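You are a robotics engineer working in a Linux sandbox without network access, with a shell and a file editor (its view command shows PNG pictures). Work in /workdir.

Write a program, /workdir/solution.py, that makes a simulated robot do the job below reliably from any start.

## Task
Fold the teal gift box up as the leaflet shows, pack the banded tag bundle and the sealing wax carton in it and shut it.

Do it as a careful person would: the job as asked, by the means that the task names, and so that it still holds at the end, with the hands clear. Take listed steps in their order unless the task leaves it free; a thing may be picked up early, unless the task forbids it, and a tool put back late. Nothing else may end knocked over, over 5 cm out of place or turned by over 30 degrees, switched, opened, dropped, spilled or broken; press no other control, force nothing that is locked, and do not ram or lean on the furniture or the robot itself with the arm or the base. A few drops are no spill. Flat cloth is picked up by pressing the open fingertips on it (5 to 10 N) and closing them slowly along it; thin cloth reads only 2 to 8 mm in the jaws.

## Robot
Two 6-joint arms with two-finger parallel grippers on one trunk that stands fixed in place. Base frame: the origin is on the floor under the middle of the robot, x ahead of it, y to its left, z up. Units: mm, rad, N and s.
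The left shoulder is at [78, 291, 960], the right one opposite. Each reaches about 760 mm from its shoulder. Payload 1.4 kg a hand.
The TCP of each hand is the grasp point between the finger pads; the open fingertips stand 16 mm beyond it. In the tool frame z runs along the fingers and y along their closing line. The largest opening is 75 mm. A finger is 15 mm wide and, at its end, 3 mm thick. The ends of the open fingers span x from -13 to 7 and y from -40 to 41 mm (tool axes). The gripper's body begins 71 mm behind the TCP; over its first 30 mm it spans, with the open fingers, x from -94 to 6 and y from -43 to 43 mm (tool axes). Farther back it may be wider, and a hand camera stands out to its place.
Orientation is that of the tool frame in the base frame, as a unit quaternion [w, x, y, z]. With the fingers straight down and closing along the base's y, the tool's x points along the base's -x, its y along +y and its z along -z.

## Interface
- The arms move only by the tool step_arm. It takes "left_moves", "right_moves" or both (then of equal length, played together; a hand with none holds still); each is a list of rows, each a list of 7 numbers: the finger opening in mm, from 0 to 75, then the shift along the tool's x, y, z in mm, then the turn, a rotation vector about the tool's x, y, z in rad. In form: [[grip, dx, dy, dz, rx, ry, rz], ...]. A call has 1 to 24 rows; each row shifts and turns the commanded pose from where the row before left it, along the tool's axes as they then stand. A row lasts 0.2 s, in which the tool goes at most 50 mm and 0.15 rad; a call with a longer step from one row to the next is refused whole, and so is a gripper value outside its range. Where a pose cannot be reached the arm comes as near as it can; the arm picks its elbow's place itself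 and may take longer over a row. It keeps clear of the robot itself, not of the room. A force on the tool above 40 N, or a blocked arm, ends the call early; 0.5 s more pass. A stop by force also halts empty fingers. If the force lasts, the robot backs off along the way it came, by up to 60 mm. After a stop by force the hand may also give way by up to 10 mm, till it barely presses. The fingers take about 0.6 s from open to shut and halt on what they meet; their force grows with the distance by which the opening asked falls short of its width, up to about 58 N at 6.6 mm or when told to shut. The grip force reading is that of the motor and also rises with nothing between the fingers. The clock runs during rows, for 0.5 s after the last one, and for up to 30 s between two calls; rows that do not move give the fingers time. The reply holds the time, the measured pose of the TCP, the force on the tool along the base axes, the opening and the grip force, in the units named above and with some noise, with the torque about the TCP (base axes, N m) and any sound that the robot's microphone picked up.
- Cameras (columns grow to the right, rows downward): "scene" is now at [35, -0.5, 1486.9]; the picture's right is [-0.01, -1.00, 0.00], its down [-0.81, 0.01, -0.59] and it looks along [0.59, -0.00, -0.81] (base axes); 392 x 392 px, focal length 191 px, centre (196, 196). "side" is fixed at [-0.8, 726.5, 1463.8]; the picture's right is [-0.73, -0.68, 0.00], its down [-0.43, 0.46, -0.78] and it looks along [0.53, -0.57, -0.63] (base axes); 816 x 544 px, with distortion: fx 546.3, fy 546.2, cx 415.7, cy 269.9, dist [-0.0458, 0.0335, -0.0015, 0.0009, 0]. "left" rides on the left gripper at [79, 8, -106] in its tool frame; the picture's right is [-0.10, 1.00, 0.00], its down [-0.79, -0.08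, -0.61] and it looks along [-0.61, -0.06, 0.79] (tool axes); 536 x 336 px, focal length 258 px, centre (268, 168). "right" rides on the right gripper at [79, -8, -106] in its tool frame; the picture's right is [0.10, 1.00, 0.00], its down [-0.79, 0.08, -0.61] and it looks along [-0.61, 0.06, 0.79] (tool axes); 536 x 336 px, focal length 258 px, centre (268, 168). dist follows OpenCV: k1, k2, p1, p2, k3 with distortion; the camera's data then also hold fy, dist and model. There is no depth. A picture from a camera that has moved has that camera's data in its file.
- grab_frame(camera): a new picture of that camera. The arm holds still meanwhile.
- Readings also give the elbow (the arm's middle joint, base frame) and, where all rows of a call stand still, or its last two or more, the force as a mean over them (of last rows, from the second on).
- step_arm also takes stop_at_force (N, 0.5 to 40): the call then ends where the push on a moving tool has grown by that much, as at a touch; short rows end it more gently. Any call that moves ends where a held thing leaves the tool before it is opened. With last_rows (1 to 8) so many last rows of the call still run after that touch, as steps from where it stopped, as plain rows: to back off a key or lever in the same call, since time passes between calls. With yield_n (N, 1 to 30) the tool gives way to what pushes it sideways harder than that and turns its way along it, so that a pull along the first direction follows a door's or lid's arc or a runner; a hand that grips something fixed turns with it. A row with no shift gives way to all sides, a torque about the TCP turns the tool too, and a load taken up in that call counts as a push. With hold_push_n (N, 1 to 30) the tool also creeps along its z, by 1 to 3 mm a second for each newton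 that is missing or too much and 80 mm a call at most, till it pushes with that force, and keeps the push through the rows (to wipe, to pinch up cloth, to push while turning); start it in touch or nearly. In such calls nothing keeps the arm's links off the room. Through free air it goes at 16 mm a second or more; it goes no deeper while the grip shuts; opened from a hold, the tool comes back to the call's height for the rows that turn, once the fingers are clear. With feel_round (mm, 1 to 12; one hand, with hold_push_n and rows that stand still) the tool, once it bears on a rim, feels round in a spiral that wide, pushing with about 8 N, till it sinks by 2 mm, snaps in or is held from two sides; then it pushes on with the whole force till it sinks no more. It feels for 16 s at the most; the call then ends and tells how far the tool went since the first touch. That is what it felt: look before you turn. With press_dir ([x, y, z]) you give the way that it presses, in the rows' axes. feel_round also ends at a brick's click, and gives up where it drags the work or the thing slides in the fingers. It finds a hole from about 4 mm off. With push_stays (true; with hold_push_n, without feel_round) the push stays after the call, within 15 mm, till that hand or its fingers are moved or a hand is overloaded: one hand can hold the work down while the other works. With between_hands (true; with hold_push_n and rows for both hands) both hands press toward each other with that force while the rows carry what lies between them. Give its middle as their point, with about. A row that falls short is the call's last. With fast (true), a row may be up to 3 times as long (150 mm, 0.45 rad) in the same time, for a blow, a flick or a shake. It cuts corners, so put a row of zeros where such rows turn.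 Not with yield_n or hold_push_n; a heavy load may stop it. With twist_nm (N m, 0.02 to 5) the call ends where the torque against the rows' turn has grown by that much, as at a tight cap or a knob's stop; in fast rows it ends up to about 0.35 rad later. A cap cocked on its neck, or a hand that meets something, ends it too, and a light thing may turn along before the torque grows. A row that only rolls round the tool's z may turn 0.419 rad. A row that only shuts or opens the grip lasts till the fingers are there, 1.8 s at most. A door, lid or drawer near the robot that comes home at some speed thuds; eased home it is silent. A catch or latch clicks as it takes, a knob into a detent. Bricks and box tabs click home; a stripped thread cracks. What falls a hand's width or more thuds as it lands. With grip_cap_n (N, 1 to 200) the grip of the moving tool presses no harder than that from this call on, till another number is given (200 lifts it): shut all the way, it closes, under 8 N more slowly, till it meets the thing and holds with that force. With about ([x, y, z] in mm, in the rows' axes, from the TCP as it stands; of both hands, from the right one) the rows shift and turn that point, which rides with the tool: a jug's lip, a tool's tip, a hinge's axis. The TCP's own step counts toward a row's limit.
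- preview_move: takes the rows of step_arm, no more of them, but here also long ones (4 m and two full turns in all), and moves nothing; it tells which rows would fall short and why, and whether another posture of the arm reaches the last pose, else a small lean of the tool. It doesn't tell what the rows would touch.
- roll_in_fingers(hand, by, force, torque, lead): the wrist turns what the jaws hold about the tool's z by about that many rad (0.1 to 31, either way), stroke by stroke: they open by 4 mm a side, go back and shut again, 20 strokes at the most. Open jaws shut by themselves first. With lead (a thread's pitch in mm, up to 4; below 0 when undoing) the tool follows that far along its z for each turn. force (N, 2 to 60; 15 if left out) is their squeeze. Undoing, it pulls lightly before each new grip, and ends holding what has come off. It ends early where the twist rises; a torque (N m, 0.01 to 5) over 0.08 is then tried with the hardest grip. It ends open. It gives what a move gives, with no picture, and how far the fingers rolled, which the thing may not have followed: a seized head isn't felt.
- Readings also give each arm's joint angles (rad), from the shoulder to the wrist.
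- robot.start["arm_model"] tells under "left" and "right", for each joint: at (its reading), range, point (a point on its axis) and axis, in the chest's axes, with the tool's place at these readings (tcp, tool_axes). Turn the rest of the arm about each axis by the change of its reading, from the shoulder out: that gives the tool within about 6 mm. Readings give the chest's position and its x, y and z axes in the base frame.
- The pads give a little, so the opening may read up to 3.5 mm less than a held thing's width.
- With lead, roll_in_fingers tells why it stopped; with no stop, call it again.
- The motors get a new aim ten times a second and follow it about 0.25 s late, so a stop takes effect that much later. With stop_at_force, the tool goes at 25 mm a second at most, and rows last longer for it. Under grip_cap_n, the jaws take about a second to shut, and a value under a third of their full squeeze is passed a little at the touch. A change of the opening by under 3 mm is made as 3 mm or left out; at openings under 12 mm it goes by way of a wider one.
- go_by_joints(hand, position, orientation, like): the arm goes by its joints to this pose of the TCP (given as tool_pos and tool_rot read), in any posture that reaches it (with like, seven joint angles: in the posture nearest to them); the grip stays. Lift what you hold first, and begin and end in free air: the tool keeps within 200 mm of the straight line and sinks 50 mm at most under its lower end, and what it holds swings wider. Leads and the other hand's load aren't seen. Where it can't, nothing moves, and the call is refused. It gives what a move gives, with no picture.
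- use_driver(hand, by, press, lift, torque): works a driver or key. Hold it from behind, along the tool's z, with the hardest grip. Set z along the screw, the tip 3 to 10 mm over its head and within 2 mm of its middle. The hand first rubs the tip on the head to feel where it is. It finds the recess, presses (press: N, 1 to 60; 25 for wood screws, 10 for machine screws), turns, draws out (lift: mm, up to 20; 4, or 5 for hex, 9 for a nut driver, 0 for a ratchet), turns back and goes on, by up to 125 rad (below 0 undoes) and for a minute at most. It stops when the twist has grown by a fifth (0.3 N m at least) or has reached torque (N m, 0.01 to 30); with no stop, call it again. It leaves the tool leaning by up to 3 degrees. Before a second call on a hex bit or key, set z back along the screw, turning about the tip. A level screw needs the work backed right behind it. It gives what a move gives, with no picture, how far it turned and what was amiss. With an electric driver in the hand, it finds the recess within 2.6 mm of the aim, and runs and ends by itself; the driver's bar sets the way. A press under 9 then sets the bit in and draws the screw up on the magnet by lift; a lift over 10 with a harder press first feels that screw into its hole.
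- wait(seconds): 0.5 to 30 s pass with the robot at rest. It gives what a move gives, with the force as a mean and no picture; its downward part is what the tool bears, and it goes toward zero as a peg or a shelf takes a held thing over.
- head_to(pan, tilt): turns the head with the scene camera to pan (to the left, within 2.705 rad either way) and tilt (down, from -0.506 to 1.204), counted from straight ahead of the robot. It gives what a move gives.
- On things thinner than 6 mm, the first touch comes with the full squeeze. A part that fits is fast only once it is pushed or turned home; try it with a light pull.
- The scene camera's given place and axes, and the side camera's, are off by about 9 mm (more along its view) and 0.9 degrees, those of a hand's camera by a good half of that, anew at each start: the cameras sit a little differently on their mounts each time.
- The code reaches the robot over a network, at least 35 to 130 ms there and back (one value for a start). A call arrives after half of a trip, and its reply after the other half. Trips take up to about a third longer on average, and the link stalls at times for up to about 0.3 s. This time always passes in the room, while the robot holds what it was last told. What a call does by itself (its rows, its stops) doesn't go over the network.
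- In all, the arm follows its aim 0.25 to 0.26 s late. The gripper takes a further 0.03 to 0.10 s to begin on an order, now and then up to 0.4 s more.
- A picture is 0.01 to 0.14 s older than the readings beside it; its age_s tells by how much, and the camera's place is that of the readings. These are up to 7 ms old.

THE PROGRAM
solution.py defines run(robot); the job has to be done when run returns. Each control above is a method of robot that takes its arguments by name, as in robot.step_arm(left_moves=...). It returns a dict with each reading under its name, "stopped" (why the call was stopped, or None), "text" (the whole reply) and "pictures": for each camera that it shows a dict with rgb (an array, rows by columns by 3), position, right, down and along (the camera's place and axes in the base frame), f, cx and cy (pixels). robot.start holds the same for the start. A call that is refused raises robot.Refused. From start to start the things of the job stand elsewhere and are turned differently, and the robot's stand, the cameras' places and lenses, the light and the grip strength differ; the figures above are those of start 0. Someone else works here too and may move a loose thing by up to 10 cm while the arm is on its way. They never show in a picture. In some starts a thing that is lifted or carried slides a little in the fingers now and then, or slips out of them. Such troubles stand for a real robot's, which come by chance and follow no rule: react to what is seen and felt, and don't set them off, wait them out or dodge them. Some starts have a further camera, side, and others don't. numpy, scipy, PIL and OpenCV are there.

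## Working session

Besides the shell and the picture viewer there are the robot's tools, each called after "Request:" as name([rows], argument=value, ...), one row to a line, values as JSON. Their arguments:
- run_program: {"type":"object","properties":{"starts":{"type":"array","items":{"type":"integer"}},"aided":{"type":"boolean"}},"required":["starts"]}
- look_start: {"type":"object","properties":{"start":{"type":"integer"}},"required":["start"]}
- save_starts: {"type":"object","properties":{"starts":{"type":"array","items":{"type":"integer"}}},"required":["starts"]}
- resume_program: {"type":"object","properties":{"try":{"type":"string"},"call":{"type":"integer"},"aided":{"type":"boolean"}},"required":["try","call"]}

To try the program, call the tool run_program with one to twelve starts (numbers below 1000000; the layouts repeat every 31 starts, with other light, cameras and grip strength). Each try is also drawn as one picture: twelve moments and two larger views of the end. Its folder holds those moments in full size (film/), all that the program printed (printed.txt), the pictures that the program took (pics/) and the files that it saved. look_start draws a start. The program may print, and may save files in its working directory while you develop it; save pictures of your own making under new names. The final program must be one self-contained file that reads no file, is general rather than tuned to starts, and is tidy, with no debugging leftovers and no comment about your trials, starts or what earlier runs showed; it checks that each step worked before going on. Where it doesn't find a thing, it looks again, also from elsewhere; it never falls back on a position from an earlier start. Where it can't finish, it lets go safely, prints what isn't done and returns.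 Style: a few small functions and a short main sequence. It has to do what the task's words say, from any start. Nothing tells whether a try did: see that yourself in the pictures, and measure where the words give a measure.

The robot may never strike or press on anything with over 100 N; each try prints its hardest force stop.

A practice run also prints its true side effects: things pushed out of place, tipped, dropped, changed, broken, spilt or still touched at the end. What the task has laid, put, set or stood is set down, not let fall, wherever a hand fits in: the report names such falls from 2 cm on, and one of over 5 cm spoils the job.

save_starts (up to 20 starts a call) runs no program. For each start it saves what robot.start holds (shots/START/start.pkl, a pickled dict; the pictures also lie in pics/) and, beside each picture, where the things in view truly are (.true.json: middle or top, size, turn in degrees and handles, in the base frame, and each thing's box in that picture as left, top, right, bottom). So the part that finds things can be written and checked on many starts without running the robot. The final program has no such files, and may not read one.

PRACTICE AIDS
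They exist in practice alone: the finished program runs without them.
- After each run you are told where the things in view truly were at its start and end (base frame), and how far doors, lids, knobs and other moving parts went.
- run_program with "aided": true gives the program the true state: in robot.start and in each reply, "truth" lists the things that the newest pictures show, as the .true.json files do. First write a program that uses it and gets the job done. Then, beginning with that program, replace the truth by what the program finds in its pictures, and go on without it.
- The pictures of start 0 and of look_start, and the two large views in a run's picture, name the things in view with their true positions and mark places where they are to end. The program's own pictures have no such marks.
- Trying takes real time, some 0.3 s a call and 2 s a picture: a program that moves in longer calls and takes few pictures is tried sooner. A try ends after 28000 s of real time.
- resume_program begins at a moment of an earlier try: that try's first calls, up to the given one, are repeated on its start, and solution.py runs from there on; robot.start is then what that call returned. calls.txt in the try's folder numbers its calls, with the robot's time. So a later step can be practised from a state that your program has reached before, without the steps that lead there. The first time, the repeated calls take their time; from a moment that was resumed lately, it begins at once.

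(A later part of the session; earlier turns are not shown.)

```bash
cd /workdir; for s in 23 25 27 21 14 6 1 3 7 8 10 11; do echo "#### $s"; sed -n '/== fold top/,$p' runs/052_start$s/log.txt | grep -E "fold\+free|swing|r [0-5] e|MARK (roll|raise)|TROUBLE|fold\+more" | sed -E 's/box\[[^]]*\]//; s/ +/ /g' | cut -c1-110 | head -24; done
```

```text
#### 23
259 501s l fold+free e[-2 3 -3] g75/0 far=80
264 513s l fold+free e[-2 2 -3] g75/0 inner=16 top=5
269 524s l fold+free e[-3 4 -2] g75/0 inner=40
274 536s l fold+free e[-4 2 -6] g75/0 inner=40 top=32
282 551s l fold+more+free e[-2 6 -72] g60/0 inner=56 top=47
293 569s l fold+free e[1 -1 -1] g74/0 inner=43 top=44 front=17
298 584s l fold+free e[-3 -2 -69] g53/0 top=46 front=22 
323 637s r above+near+low+swing e[5 -26 -20] g75/0 h[-1 -4 0] front=15 
326 641s MARK raise_front 
336 666s r above+near+low+swing e[-5 -28 -22] g75/0 h[-3 2 -0] front=13 
339 670s MARK raise_front 
349 696s r above+near+low+swing e[4 -22 -17] g75/0 h[-2 -2 1] nfe=74 inner=51 front=24 near=86 
352 700s MARK raise_front 
375 748s r above+near+low+swing e[-13 -21 -21] g75/0 h[-3 -1 -1] front=16 
378 752s MARK raise_front 
388 776s r above+near+low+swing e[2 -25 -17] g75/0 h[-1 -3 0] nfe=74 front=21 near=86 
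391 780s MARK raise_front 
401 806s r above+near+low+swing e[-13 -27 -22] g75/0 h[-3 1 0] 
404 810s MARK raise_front 
427 858s r above+near+low+swing e[3 -28 -21] g75/0 h[-3 -3 0] front=18 near=87
430 862s MARK raise_front 
440 884s r above+near+low+swing e[-5 -22 -24] g75/0 h[-5 2 -0] front=14 
443 888s MARK raise_front 
453 908s r above+near+low+swing e[6 -28 -20] g75/0 h[-2 -3 1] nfe=74 front=18 near=87
#### 25
257 487s l fold+free e[-1 1 -1] g75/0 top=6 inner=6 ffe=63 
262 499s l fold+free e[-2 2 -0] g75/0 top=8 inner=18 ffe=55 
267 511s l fold+free e[-2 1 -1] g75/0 inner=40
272 523s l fold+free e[-1 1 -1] g75/0 top=10 ffe=61
276 536s l fold+more+free e[-2 2 -4] g75/0 inner=85 ffe=69 
281 549s l fold+free e[-1 1 -1] g75/0 near=75 front=19 far=74 
305 597s r above+near+low+swing e[1 -4 -8] g75/0 h[1 -2 -0] nfe=87 front=49 ffe=72 far=72 
308 601s MARK raise_front 
319 629s r above+near+low+swing e[-17 -24 -26] g75/0 h[-4 -3 0] 
322 632s MARK raise_front 
332 658s r above+near+low+swing e[-2 -3 -9] g75/0 h[0 -2 -0] nfe=87 front=49 ffe=74 far=74
335 662s MARK raise_front 
346 692s r above+near+low+swing e[-13 -24 -23] g75/0 h[-3 -3 0] 
349 696s MARK raise_front 
359 719s r above+near+low+swing e[-3 -18 -18] g75/0 h[-2 -2 0] near=87 nfe=74 front=21
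362 722s MARK raise_front 
372 746s r above+near+low+swing e[-14 -16 -19] g75/0 h[-2 -1 -0] front=16 ffe=71 
375 750s MARK raise_front 
413 832s r above+near+low+swing e[7 -28 -19] g75/0 h[-1 -2 0] near=87 nfe=74 front=18 
416 836s MARK raise_front 
427 860s r above+near+low+swing e[-11 -25 -22] g75/1 h[-3 -2 0] front=16 ffe=71 
430 864s MARK raise_front 
440 886s r above+near+low+swing e[8 -29 -11] g75/1 h[-1 -2 -0] near=86 nfe=75 top=12 front=24 
443 889s MARK raise_front 
#### 27
212 413s l fold+free e[2 3 -0] g75/0 top=8 ffe=75 far=65 
217 425s l fold+free e[2 2 -0] g75/0 top=16 inner=2 
222 437s l fold+free e[2 3 0] g75/0 top=23 ffe=78 far=67 
227 448s l fold+free e[1 3 -1] g75/0 inner=28 
231 461s l fold+more+free e[-1 3 -3] g75/0 top=29 inner=32 ffe=75 far=81 
235 476s l fold+more+free e[0 3 -3] g75/0 top=53 inner=37 ffe=79
241 489s l fold+free e[1 2 1] g75/0 top=53 inner=34 front=17 
265 542s r above+near+low+swing e[12 -28 -17] g75/1 h[3 -0 0] near=87 inner=36 front=18 
268 546s MARK raise_front 
279 574s r above+near+low+swing e[-0 -10 -6] g75/0 h[-2 -1 0] nfe=74 near=77 front=46 ffe=88 far=92 carton[555
282 577s MARK raise_front 
292 602s r above+near+low+swing e[13 -30 -18] g75/0 h[2 -2 0] front=15 carton[556 -153 764 91]
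295 605s MARK raise_front 
307 633s r above+near+low+swing e[-5 -8 -7] g75/0 h[-3 -1 -0] nfe=74 near=77 front=46 ffe=88 far=92 
310 637s MARK raise_front 
334 688s r above+near+low+swing e[7 -26 -14] g75/0 h[0 -2 0] nfe=74 near=86 front=23 carton[546 -119 764 91]
337 692s MARK raise_front 
347 717s r above+near+low+swing e[2 6 23] g75/0 h[-2 -0 -0] nfe=100 near=75 top=46 inner=34 front=84 ffe=89 ca
350 721s MARK raise_front 
361 745s r 0 e[-1 0 4] g75/0 h[-1 -3 0] nfe=89 front=76 ffe=86 far=78
363 747s r 1 e[0 3 8] g55/28 h[-0 -3 0] top=39 inner=64 front=69 far=81
364 749s r 2 e[-1 11 7] g51/29 h[-1 -2 0] top=42 inner=71 front=59 far=85
366 751s r 3 e[-1 15 9] g46/30 h[1 -3 1] nfe=99 near=91 top=11 inner=108 front=73 ffe=100 far=92
367 753s r 4 e[3 26 22] g46/28 h[0 -3 0] nfe=89 top=3 inner=113 ffe=88 far=88
#### 21
180 371s l fold+free e[3 2 -1] g75/0 top=14 
185 382s l fold+free e[4 2 -1] g74/0 top=21 
194 398s l fold+free e[3 1 -1] g75/0 top=26 ffe=70 
199 410s l fold+free e[1 1 -1] g75/0 inner=3 top=53
202 418s l fold+more+free e[1 2 -80] g16/0 top=98 ffe=62 far=78 
212 439s l fold+free e[-2 1 -1] g75/0 top=70 ffe=62
217 451s l fold+free e[-2 0 -2] g74/0 near=76 top=70 front=19 ffe=72 far=74
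231 485s r above+near+low+swing e[3 -31 -23] g75/0 h[1 -1 0] front=13 
234 488s MARK raise_front 
246 519s r above+near+low+swing e[-9 -29 -25] g75/0 h[-1 -2 0] front=14
249 523s MARK raise_front 
260 554s r above+near+low+swing e[3 -29 -23] g75/0 h[1 -2 0] front=14 
263 558s MARK raise_front 
274 586s r above+near+low+swing e[-11 -30 -25] g75/0 h[-2 -1 0] fbe=69 
277 590s MARK raise_front 
301 644s r above+near+low+swing e[6 -17 -16] g75/0 h[-1 -1 -0] near=86 nfe=77 front=28 
304 648s MARK raise_front 
317 677s r above+near+low+swing e[-9 -24 -19] g75/1 h[-0 -1 0] front=21 ffe=76 far=87 
320 681s MARK raise_front 
332 707s r above+near+low+swing e[10 -19 -14] g75/1 h[0 -1 0] near=85 nfe=76 top=69 front=28 
335 711s MARK raise_front 
347 734s r above+near+low+swing e[-6 -33 -21] g75/0 h[-3 -1 0] front=6
350 738s MARK raise_front 
372 786s r above+near+low+swing e[2 -85 -27] g75/0 h[2 -4 2] 
#### 14
203 405s l fold+free e[2 3 -0] g75/0 inner=15 top=5 
208 416s l fold+free e[0 3 -0] g75/0 inner=38
213 429s l fold+free e[1 3 0] g75/0 inner=38 top=38
221 445s l fold+more+free e[1 -3 5] g74/0 inner=46 top=48 
226 453s l fold+free e[-4 -6 -70] g51/1 top=50 
237 472s l fold+free e[-0 -0 0] g75/0 inner=40 top=48 front=17
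261 522s r above+near+low+swing e[-14 -22 -22] g75/3 h[-4 2 0] inner=46 front=14 
264 526s MARK raise_front 
287 574s r above+near+low+swing e[2 -25 -18] g75/3 h[1 -2 0] near=87 nfe=75 front=20 
290 578s MARK raise_front 
302 606s r above+near+low+swing e[-15 -19 -23] g75/3 h[-3 2 1] front=14 ffe=72 
305 610s MARK raise_front 
316 635s r above+near+low+swing e[2 -6 -7] g75/2 h[2 -1 -0] nfe=86 front=46 far=75 ffe=73 
319 639s MARK raise_front 
331 663s r above+near+low+swing e[3 -77 -27] g74/0 h[-0 -4 4] front=7 far=90
334 667s MARK raise_front 
345 690s r above+near+low+swing e[4 -24 -17] g75/4 h[2 -1 0] near=87 front=19 
348 694s MARK raise_front 
359 713s r above+near+low+swing e[0 -66 -25] g74/0 h[1 -4 5] 
362 717s MARK raise_front 
373 740s r above+near+low+swing e[4 -20 -14] g75/3 h[1 0 -0] near=86 nfe=76 front=24 
376 743s MARK raise_front 
395 783s r above+near+low+swing e[1 -68 -26] g74/0 h[-1 -6 7] front=9
398 787s MARK raise_front 
#### 6
222 430s l fold+free e[1 2 0] g75/0 far=69 ffe=76 
228 443s l fold+free e[1 1 1] g75/0 far=67 top=4 inner=14 ffe=78 
234 456s l fold+free e[0 2 -1] g75/0 top=6 inner=32 ffe=80 
238 465s l fold+free e[6 0 -74] g53/0 far=71 inner=46 ffe=106 
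248 486s l fold+more+free e[-2 -1 -0] g75/0 far=82 top=6 inner=68 
252 500s l fold+more+free e[-1 -0 -0] g75/0 inner=86
258 515s l fold+free e[-2 -0 -1] g75/0 front=17 
281 559s r above+near+low+swing e[1 -89 -26] g75/0 h[0 -3 5] front=13
284 563s MARK raise_front 
295 594s r above+near+low+swing e[5 24 20] g75/0 h[-1 -1 -0] front=19 nfe=84 inner=111 bundle[436 -77 764 147]
298 597s MARK raise_front 
308 619s l fold+free e[1 1 1] g75/0 near=73 nbe=85 front=25 far=67 top=6 inner=87 
331 661s r above+near+low+swing e[-4 -0 3] g75/2 h[-1 -2 0] near=70 front=76 nfe=90 inner=80 ffe=89 bundle[438
334 665s MARK raise_front 
344 689s r 0 e[-2 -1 3] g75/2 h[1 -2 0] front=73 far=79 nfe=89 ffe=85
346 691s r 1 e[-1 5 8] g45/2 h[1 -2 0] front=87 inner=92 ffe=89
347 693s r 2 e[-2 18 9] g42/2 h[1 -2 -0] inner=95
349 695s r 3 e[-3 21 12] g34/4 h[1 -2 -0] front=90 far=83 top=14 inner=114 ffe=91
350 697s r 4 e[-1 28 24] g21/27 h[1 -2 -0] far=85 top=27 inner=120
352 700s r 5 e[-2 24 21] g9/48 h[1 -2 -0] far=88 top=57 inner=122
355 704s MARK roll_over 
366 731s r 0 e[-2 3 5] g75/2 h[-1 -3 0] front=86 nfe=102 top=22 inner=75 ffe=89
368 733s r 1 e[-6 8 6] g46/0 h[-1 -3 0] front=90 nfe=92
369 735s r 2 e[-7 17 6] g41/3 h[-1 -3 0] front=88 nfe=89 inner=89
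#### 1
190 385s l fold+free e[-2 4 2] g75/0 inner=2 top=12 
195 396s l fold+free e[-1 3 2] g75/0 top=22 
204 412s l fold+free e[-1 3 1] g75/0 top=38
209 424s l fold+free e[-2 2 0] g75/0 inner=5 top=57
213 437s l fold+more+free e[-2 3 -1] g75/0 near=80 top=88
218 451s l fold+free e[-2 3 1] g75/0 inner=4 top=89 front=18 
232 479s r above+near+low+swing e[-3 -6 -9] g75/1 h[-2 -2 0] near=76 inner=6 front=46 nfe=74 ffe=87 far=90
235 483s MARK raise_front 
246 510s r above+near+low+swing e[6 -27 -19] g75/2 h[1 -0 0] front=17 nfe=76
249 513s MARK raise_front 
260 534s r above+near+low+swing e[-6 -22 -19] g75/2 h[-2 -2 0] front=21 ffe=78 
263 538s MARK raise_front 
274 558s r above+near+low+swing e[8 -25 -13] g75/2 h[-0 -2 0] front=17 nfe=76 
277 562s MARK raise_front 
288 587s r above+near+low+swing e[-2 -29 -15] g75/2 h[-2 -0 -0] 
291 590s MARK raise_front 
302 611s r above+near+low+swing e[8 -24 -12] g75/1 h[-0 -1 -0] front=19 nfe=77 
305 615s MARK raise_front 
316 640s r above+near+low+swing e[-2 -28 -14] g75/2 h[-1 -0 -0] front=16
319 644s MARK raise_front 
349 710s TROUBLE the hands do not get to the box 
#### 3
179 362s l fold+free e[-3 5 -1] g75/0 top=6 ffe=79 
184 373s l fold+free e[-2 4 -1] g75/0 far=70 top=15 
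189 385s l fold+free e[-2 4 -0] g75/0 top=24 
194 397s l fold+free e[-3 5 0] g75/0 top=46 
198 409s l fold+more+free e[-4 5 -2] g75/0 top=80
203 421s l fold+free e[-2 5 1] g75/0 front=21 top=81
227 469s r above+near+low+swing e[10 -30 -19] g75/1 h[1 -0 -0] near=88 front=15 
230 472s MARK raise_front 
241 500s r above+near+low+swing e[-1 -6 -3] g75/0 h[-1 -1 0] near=76 far=92 front=50 nfe=76 ffe=89
244 503s MARK raise_front 
267 554s r above+near+low+swing e[-5 -5 -11] g75/0 h[0 -3 0] front=46 nfe=87 bundle[551 -129 764 143]
270 557s MARK raise_front 
280 580s r above+near+low+swing e[-6 -1 -9] g75/0 h[0 -2 -0] near=78 far=92 front=43 nfe=74 ffe=88 bundle[548 
283 584s MARK raise_front 
294 608s r above+near+low+swing e[1 -25 -13] g75/1 h[-0 -2 0] front=15 bundle[530 -98 764 145]
297 612s MARK raise_front 
308 633s r above+near+low+swing e[-2 -8 -6] g75/0 h[-2 -1 -0] near=77 far=92 front=47 nfe=75 ffe=88 bundle[508
311 637s MARK raise_front 
322 662s r above+near+low+swing e[8 -3 16] g75/0 h[-0 -2 0] front=15 nfe=74 top=112 inner=10 bundle[504 -46 76
325 666s MARK raise_front 
335 688s r above+near+low+swing e[10 7 25] g75/0 h[-2 -1 -0] front=30 nfe=105 top=113 ffe=94 bundle[501 -34 75
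338 692s MARK raise_front 
348 714s r above+near+low+swing e[9 8 24] g75/0 h[-2 -3 0] front=32 nfe=93 top=112 ffe=104
351 718s MARK raise_front 
#### 7
168 319s l fold+free e[2 3 1] g75/0 top=13 
173 331s l fold+free e[2 3 0] g75/0 top=19 far=77 ffe=63 
178 342s l fold+free e[1 3 1] g75/0 top=27 
182 352s l fold+free e[-3 0 -82] g17/1 front=4 top=86 inner=21
191 369s l fold+more+free e[1 -1 -1] g75/0 top=71 far=75 ffe=68
195 382s l fold+more+free e[1 -0 -2] g75/0 top=82
201 394s l fold+free e[2 -2 4] g75/0 nbe=88 front=19 top=83 fbe=85 inner=8 
224 438s r above+near+low+swing e[7 -78 -23] g75/0 h[0 -5 6] front=7
227 441s MARK raise_front 
238 468s r above+near+low+swing e[2 -75 -25] g75/0 h[6 -2 3] front=13 top=84
241 471s MARK raise_front 
271 540s TROUBLE the hands do not get to the box 
#### 8
160 328s l fold+free e[1 1 0] g75/0 inner=12 top=5
165 339s l fold+free e[1 0 2] g75/0 inner=27 
174 355s l fold+free e[-0 1 1] g75/0 inner=47
178 368s l fold+more+free e[-2 2 -3] g75/0 inner=85
182 378s l fold+free e[-4 -10 -70] g52/0 near=78 inner=93 front=12
207 427s r above+near+low+swing e[12 -29 -22] g75/0 h[2 -1 0] nfe=72 top=15 front=12 
210 431s MARK raise_front 
220 454s l fold+free e[-1 -0 2] g75/0 near=75 inner=84 front=23 far=73 
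235 487s r above+near+low+swing e[-10 -25 -23] g75/0 h[-5 -4 0] top=15 front=10 
238 491s MARK raise_front 
248 519s r above+near+low+swing e[5 -24 -17] g75/0 h[1 -2 0] nfe=73 front=14 
251 523s MARK raise_front 
276 588s r above+near+low+swing e[2 8 8] g75/0 h[1 -3 -0] nfe=72 inner=110 top=17 front=12
279 592s MARK raise_front 
301 646s r 0 e[11 16 16] g75/0 h[-1 -2 0] inner=106 top=16 front=13
303 648s r 1 e[8 22 15] g46/0 h[-1 -2 0] nfe=74 inner=122 front=5 ffe=74
304 651s r 2 e[-4 6 -5] g41/1 h[-1 -2 0] nfe=70 inner=93 top=9 front=-0 ffe=68
306 653s r 3 e[-6 6 -12] g35/0 h[-1 -3 0] inner=90 top=11
307 656s r 4 e[-5 -2 -15] g2/60 h[-1 -2 0] inner=71 top=8
309 658s r 5 e[-6 -6 -16] g2/60 h[-2 -2 0] inner=79 top=12 front=10
312 664s MARK roll_over 
324 692s r 0 e[10 19 19] g75/1 h[-3 -3 0] inner=112 top=17 front=3 far=91
326 694s r 1 e[3 28 20] g45/0 h[-4 -3 -0] inner=87 top=11 front=-0
327 696s r 2 e[-7 7 -2] g42/0 h[-4 -2 -0] inner=31 top=-0
#### 10
163 343s l fold+free e[2 4 -0] g74/0 top=6 inner=8 
172 359s l fold+free e[-1 2 1] g75/0 top=8 inner=17 ffe=66 
178 372s l fold+free e[1 3 -1] g75/0 top=6 inner=28 ffe=55 
183 384s l fold+free e[-0 1 -0] g75/0 inner=46 
186 393s l fold+more+free e[-3 7 -79] g17/1 inner=102 ffe=69 
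195 414s l fold+more+free e[0 -3 -2] g75/0 inner=84 ffe=69
201 428s l fold+free e[2 -4 1] g74/0 front=16 top=9 far=78
224 473s r above+near+low+swing e[-1 -80 -27] g75/0 h[-0 -5 6] 
227 477s MARK raise_front 
235 500s l fold+free e[0 1 -1] g75/0 near=74 front=26 far=73
249 533s r above+near+low+swing e[6 -5 -8] g75/0 h[2 0 -0] near=92 nfe=88 front=52 far=71 ffe=74 
252 537s MARK raise_front 
264 565s r above+near+low+swing e[-0 -86 -27] g75/0 h[-0 -4 6] front=7
267 569s MARK raise_front 
278 594s r above+near+low+swing e[-2 -84 -27] g75/0 h[4 -5 4] front=7
281 598s MARK raise_front 
292 614s r above+near+low+swing e[1 -82 -26] g75/0 h[1 -4 5] front=8 
295 618s MARK raise_front 
307 643s r above+near+low+swing e[2 -30 -22] g75/0 h[0 -2 0] nfe=74 front=17 
310 647s MARK raise_front 
322 670s r above+near+low+swing e[-0 -85 -27] g75/0 h[1 -4 6] 
326 675s MARK raise_front 
337 694s r above+near+low+swing e[1 -73 -28] g75/0 h[4 -3 2] 
340 698s MARK raise_front 
#### 11
226 434s l fold+free e[2 2 1] g74/0 top=5 far=63 ffe=77 
231 445s l fold+free e[0 2 2] g75/0 top=14 
236 457s l fold+free e[1 2 3] g75/0 top=20 inner=2 
241 468s l fold+free e[2 1 2] g75/0 top=28 ffe=79 
246 480s l fold+free e[2 0 4] g75/0 top=47 inner=7 fbe=84 
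249 488s l fold+more+free e[-9 13 -74] g16/0 top=102 inner=9 far=78 
259 508s l fold+more+free e[1 -0 2] g75/0 top=84
265 520s l fold+free e[-2 1 4] g75/0 near=77 nbe=86 front=20 top=85 
289 567s r above+near+low+swing e[-4 -31 -26] g75/1 h[0 -2 0] front=10
292 571s MARK raise_front 
302 598s r above+near+low+swing e[-15 1 -12] g75/1 h[-2 -1 -0] near=76 nfe=72 front=43 far=92 ffe=88 
305 602s MARK raise_front 
317 632s r above+near+low+swing e[-7 -22 -25] g75/1 h[-0 -2 0] front=14 
320 636s MARK raise_front 
331 665s r above+near+low+swing e[-12 1 -13] g75/2 h[-1 -1 -0] near=76 nfe=72 front=43 far=92 ffe=88
334 669s MARK raise_front 
364 730s TROUBLE the hands do not get to the box 
```

```bash
cd /workdir; ls runs/052_start25/d*swing* runs/052_start8/d*swing* runs/052_start27/d*swing* runs/052_start3/d*swing* runs/052_start10/d*swing* | tr '\n' ' '; cat dev/sheet.py; python3 dev/sheet.py a 4 1 $(ls runs/052_start25/d*swing* | head -4) $(ls runs/052_start27/d*swing* | head -4) $(ls runs/052_start10/d*swing* | head -4)
```

```text
runs/052_start10/d224_r_swing.jpg runs/052_start10/d249_r_swing.jpg runs/052_start10/d264_r_swing.jpg runs/052_start10/d278_r_swing.jpg runs/052_start10/d292_r_swing.jpg runs/052_start10/d307_r_swing.jpg runs/052_start10/d322_r_swing.jpg runs/052_start10/d337_r_swing.jpg runs/052_start10/d353_r_swing.jpg runs/052_start25/d305_r_swing.jpg runs/052_start25/d319_r_swing.jpg runs/052_start25/d332_r_swing.jpg runs/052_start25/d346_r_swing.jpg runs/052_start25/d359_r_swing.jpg runs/052_start25/d372_r_swing.jpg runs/052_start25/d413_r_swing.jpg runs/052_start25/d427_r_swing.jpg runs/052_start25/d440_r_swing.jpg runs/052_start27/d265_r_swing.jpg runs/052_start27/d279_r_swing.jpg runs/052_start27/d292_r_swing.jpg runs/052_start27/d307_r_swing.jpg runs/052_start27/d334_r_swing.jpg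 runs/052_start27/d347_r_swing.jpg runs/052_start3/d227_r_swing.jpg runs/052_start3/d241_r_swing.jpg runs/052_start3/d267_r_swing.jpg runs/052_start3/d280_r_swing.jpg runs/052_start3/d294_r_swing.jpg runs/052_start3/d308_r_swing.jpg runs/052_start3/d322_r_swing.jpg runs/052_start3/d335_r_swing.jpg runs/052_start3/d348_r_swing.jpg runs/052_start8/d207_r_swing.jpg runs/052_start8/d235_r_swing.jpg runs/052_start8/d248_r_swing.jpg runs/052_start8/d276_r_swing.jpg #!/usr/bin/env python3
"""sheet.py out cols scale files..."""
import sys,cv2,numpy as np,os
out,cols,sc=sys.argv[1],int(sys.argv[2]),float(sys.argv[3])
ims=[]
for f in sys.argv[4:]:
    im=cv2.imread(f); k=sc*536/im.shape[1]
    im=cv2.resize(im,None,fx=k,fy=k,interpolation=cv2.INTER_CUBIC if k>1 else cv2.INTER_AREA)
    cv2.putText(im,os.path.basename(f)[:-4],(3,14),0,.5,(0,0,255),1); ims.append(im)
H=max(i.shape[0] for i in ims);W=max(i.shape[1] for i in ims)
ims=[np.pad(i,((0,H-i.shape[0]),(0,W-i.shape[1]),(0,0))) for i in ims]
while len(ims)%cols: ims.append(ims[0]*0)
cv2.imwrite('/workdir/v/'+out+'.png',np.vstack([np.hstack(ims[i:i+cols]) for i in range(0,len(ims),cols)]))
```

View /workdir/v/a.png

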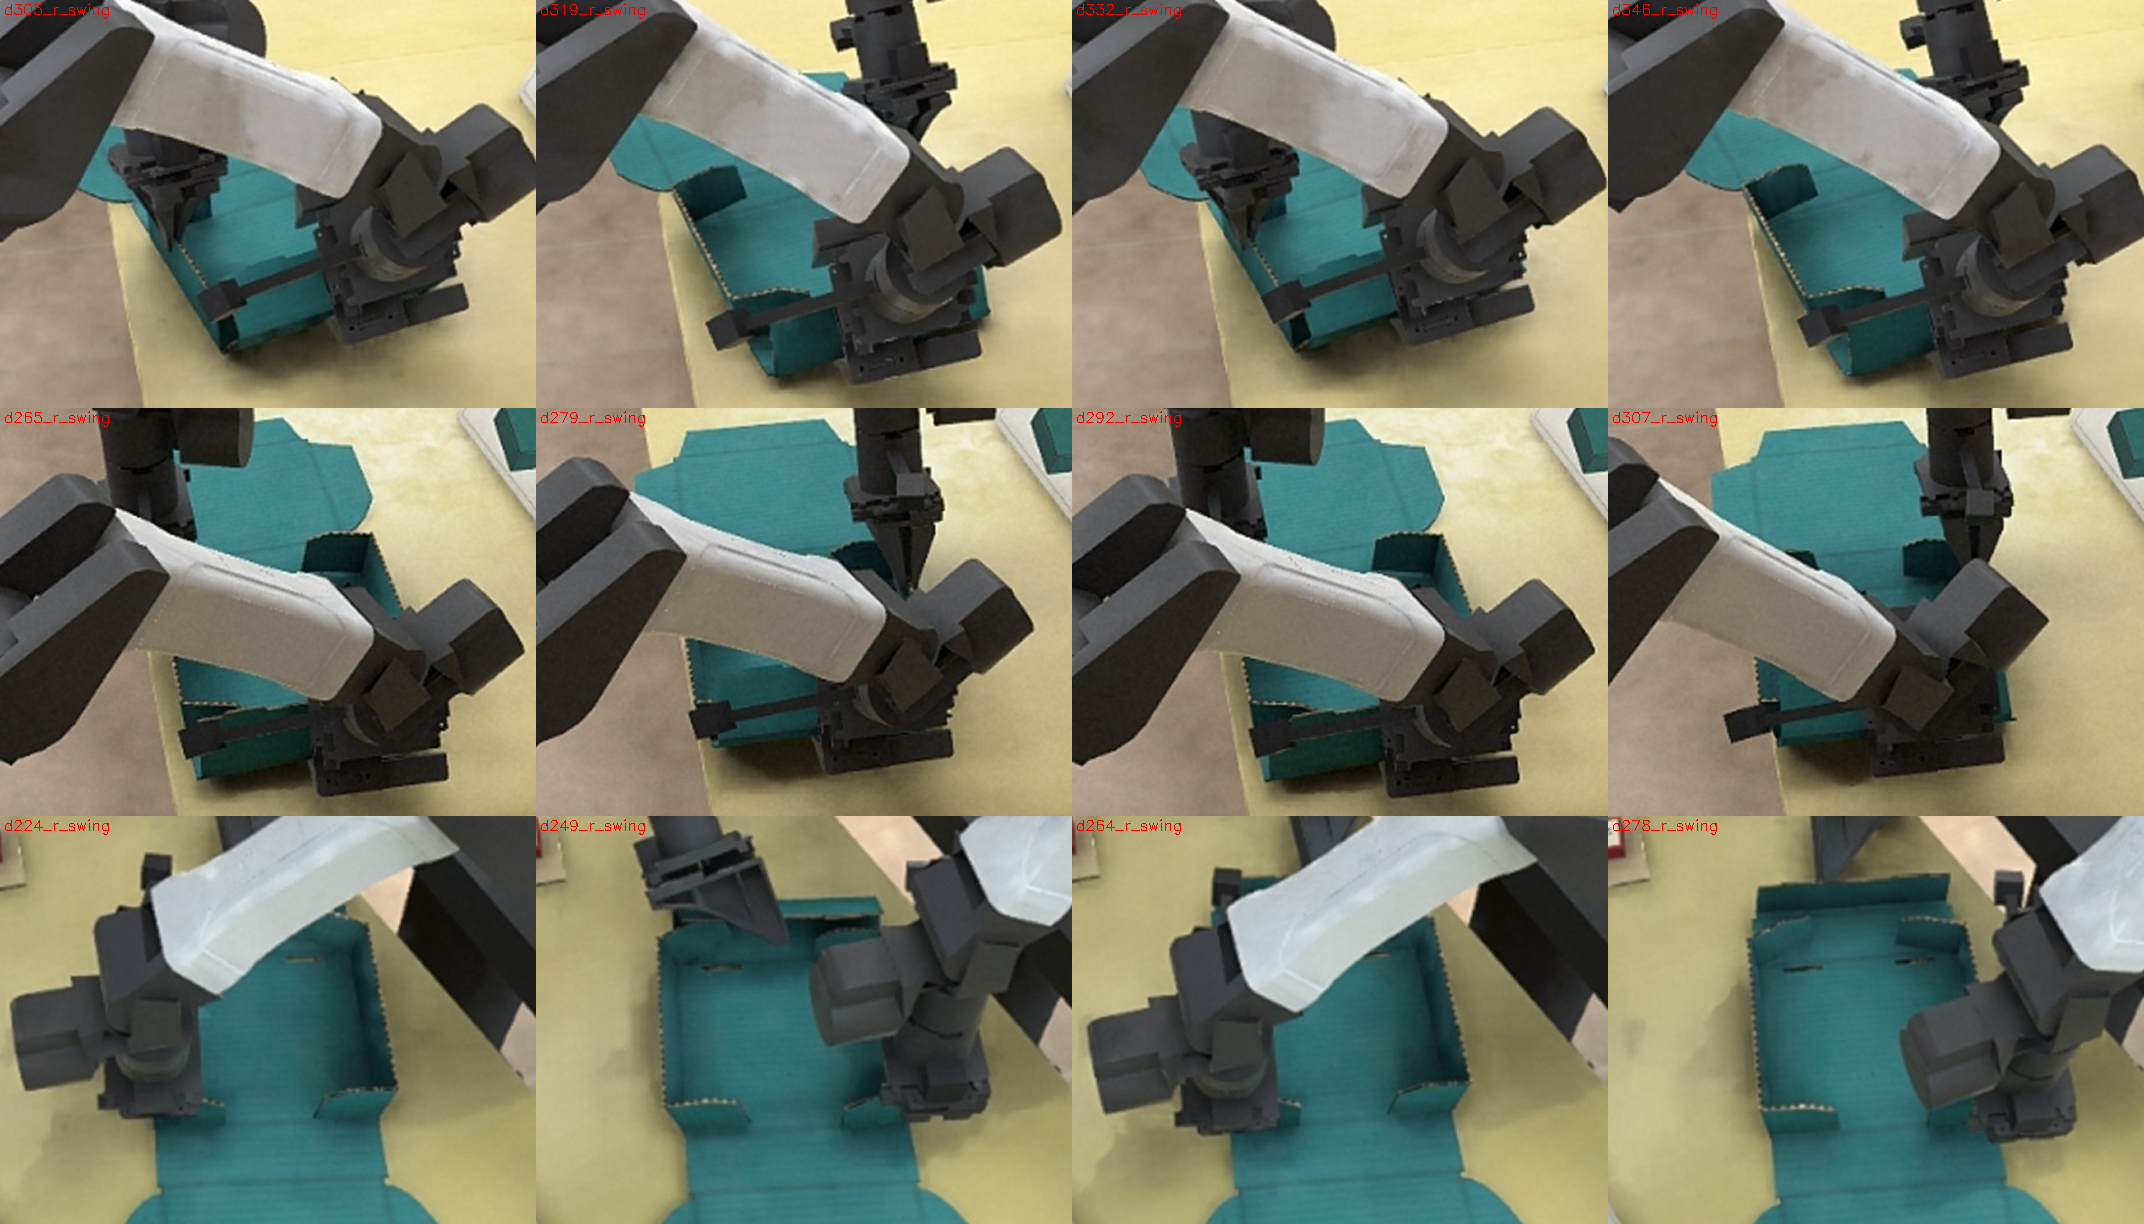

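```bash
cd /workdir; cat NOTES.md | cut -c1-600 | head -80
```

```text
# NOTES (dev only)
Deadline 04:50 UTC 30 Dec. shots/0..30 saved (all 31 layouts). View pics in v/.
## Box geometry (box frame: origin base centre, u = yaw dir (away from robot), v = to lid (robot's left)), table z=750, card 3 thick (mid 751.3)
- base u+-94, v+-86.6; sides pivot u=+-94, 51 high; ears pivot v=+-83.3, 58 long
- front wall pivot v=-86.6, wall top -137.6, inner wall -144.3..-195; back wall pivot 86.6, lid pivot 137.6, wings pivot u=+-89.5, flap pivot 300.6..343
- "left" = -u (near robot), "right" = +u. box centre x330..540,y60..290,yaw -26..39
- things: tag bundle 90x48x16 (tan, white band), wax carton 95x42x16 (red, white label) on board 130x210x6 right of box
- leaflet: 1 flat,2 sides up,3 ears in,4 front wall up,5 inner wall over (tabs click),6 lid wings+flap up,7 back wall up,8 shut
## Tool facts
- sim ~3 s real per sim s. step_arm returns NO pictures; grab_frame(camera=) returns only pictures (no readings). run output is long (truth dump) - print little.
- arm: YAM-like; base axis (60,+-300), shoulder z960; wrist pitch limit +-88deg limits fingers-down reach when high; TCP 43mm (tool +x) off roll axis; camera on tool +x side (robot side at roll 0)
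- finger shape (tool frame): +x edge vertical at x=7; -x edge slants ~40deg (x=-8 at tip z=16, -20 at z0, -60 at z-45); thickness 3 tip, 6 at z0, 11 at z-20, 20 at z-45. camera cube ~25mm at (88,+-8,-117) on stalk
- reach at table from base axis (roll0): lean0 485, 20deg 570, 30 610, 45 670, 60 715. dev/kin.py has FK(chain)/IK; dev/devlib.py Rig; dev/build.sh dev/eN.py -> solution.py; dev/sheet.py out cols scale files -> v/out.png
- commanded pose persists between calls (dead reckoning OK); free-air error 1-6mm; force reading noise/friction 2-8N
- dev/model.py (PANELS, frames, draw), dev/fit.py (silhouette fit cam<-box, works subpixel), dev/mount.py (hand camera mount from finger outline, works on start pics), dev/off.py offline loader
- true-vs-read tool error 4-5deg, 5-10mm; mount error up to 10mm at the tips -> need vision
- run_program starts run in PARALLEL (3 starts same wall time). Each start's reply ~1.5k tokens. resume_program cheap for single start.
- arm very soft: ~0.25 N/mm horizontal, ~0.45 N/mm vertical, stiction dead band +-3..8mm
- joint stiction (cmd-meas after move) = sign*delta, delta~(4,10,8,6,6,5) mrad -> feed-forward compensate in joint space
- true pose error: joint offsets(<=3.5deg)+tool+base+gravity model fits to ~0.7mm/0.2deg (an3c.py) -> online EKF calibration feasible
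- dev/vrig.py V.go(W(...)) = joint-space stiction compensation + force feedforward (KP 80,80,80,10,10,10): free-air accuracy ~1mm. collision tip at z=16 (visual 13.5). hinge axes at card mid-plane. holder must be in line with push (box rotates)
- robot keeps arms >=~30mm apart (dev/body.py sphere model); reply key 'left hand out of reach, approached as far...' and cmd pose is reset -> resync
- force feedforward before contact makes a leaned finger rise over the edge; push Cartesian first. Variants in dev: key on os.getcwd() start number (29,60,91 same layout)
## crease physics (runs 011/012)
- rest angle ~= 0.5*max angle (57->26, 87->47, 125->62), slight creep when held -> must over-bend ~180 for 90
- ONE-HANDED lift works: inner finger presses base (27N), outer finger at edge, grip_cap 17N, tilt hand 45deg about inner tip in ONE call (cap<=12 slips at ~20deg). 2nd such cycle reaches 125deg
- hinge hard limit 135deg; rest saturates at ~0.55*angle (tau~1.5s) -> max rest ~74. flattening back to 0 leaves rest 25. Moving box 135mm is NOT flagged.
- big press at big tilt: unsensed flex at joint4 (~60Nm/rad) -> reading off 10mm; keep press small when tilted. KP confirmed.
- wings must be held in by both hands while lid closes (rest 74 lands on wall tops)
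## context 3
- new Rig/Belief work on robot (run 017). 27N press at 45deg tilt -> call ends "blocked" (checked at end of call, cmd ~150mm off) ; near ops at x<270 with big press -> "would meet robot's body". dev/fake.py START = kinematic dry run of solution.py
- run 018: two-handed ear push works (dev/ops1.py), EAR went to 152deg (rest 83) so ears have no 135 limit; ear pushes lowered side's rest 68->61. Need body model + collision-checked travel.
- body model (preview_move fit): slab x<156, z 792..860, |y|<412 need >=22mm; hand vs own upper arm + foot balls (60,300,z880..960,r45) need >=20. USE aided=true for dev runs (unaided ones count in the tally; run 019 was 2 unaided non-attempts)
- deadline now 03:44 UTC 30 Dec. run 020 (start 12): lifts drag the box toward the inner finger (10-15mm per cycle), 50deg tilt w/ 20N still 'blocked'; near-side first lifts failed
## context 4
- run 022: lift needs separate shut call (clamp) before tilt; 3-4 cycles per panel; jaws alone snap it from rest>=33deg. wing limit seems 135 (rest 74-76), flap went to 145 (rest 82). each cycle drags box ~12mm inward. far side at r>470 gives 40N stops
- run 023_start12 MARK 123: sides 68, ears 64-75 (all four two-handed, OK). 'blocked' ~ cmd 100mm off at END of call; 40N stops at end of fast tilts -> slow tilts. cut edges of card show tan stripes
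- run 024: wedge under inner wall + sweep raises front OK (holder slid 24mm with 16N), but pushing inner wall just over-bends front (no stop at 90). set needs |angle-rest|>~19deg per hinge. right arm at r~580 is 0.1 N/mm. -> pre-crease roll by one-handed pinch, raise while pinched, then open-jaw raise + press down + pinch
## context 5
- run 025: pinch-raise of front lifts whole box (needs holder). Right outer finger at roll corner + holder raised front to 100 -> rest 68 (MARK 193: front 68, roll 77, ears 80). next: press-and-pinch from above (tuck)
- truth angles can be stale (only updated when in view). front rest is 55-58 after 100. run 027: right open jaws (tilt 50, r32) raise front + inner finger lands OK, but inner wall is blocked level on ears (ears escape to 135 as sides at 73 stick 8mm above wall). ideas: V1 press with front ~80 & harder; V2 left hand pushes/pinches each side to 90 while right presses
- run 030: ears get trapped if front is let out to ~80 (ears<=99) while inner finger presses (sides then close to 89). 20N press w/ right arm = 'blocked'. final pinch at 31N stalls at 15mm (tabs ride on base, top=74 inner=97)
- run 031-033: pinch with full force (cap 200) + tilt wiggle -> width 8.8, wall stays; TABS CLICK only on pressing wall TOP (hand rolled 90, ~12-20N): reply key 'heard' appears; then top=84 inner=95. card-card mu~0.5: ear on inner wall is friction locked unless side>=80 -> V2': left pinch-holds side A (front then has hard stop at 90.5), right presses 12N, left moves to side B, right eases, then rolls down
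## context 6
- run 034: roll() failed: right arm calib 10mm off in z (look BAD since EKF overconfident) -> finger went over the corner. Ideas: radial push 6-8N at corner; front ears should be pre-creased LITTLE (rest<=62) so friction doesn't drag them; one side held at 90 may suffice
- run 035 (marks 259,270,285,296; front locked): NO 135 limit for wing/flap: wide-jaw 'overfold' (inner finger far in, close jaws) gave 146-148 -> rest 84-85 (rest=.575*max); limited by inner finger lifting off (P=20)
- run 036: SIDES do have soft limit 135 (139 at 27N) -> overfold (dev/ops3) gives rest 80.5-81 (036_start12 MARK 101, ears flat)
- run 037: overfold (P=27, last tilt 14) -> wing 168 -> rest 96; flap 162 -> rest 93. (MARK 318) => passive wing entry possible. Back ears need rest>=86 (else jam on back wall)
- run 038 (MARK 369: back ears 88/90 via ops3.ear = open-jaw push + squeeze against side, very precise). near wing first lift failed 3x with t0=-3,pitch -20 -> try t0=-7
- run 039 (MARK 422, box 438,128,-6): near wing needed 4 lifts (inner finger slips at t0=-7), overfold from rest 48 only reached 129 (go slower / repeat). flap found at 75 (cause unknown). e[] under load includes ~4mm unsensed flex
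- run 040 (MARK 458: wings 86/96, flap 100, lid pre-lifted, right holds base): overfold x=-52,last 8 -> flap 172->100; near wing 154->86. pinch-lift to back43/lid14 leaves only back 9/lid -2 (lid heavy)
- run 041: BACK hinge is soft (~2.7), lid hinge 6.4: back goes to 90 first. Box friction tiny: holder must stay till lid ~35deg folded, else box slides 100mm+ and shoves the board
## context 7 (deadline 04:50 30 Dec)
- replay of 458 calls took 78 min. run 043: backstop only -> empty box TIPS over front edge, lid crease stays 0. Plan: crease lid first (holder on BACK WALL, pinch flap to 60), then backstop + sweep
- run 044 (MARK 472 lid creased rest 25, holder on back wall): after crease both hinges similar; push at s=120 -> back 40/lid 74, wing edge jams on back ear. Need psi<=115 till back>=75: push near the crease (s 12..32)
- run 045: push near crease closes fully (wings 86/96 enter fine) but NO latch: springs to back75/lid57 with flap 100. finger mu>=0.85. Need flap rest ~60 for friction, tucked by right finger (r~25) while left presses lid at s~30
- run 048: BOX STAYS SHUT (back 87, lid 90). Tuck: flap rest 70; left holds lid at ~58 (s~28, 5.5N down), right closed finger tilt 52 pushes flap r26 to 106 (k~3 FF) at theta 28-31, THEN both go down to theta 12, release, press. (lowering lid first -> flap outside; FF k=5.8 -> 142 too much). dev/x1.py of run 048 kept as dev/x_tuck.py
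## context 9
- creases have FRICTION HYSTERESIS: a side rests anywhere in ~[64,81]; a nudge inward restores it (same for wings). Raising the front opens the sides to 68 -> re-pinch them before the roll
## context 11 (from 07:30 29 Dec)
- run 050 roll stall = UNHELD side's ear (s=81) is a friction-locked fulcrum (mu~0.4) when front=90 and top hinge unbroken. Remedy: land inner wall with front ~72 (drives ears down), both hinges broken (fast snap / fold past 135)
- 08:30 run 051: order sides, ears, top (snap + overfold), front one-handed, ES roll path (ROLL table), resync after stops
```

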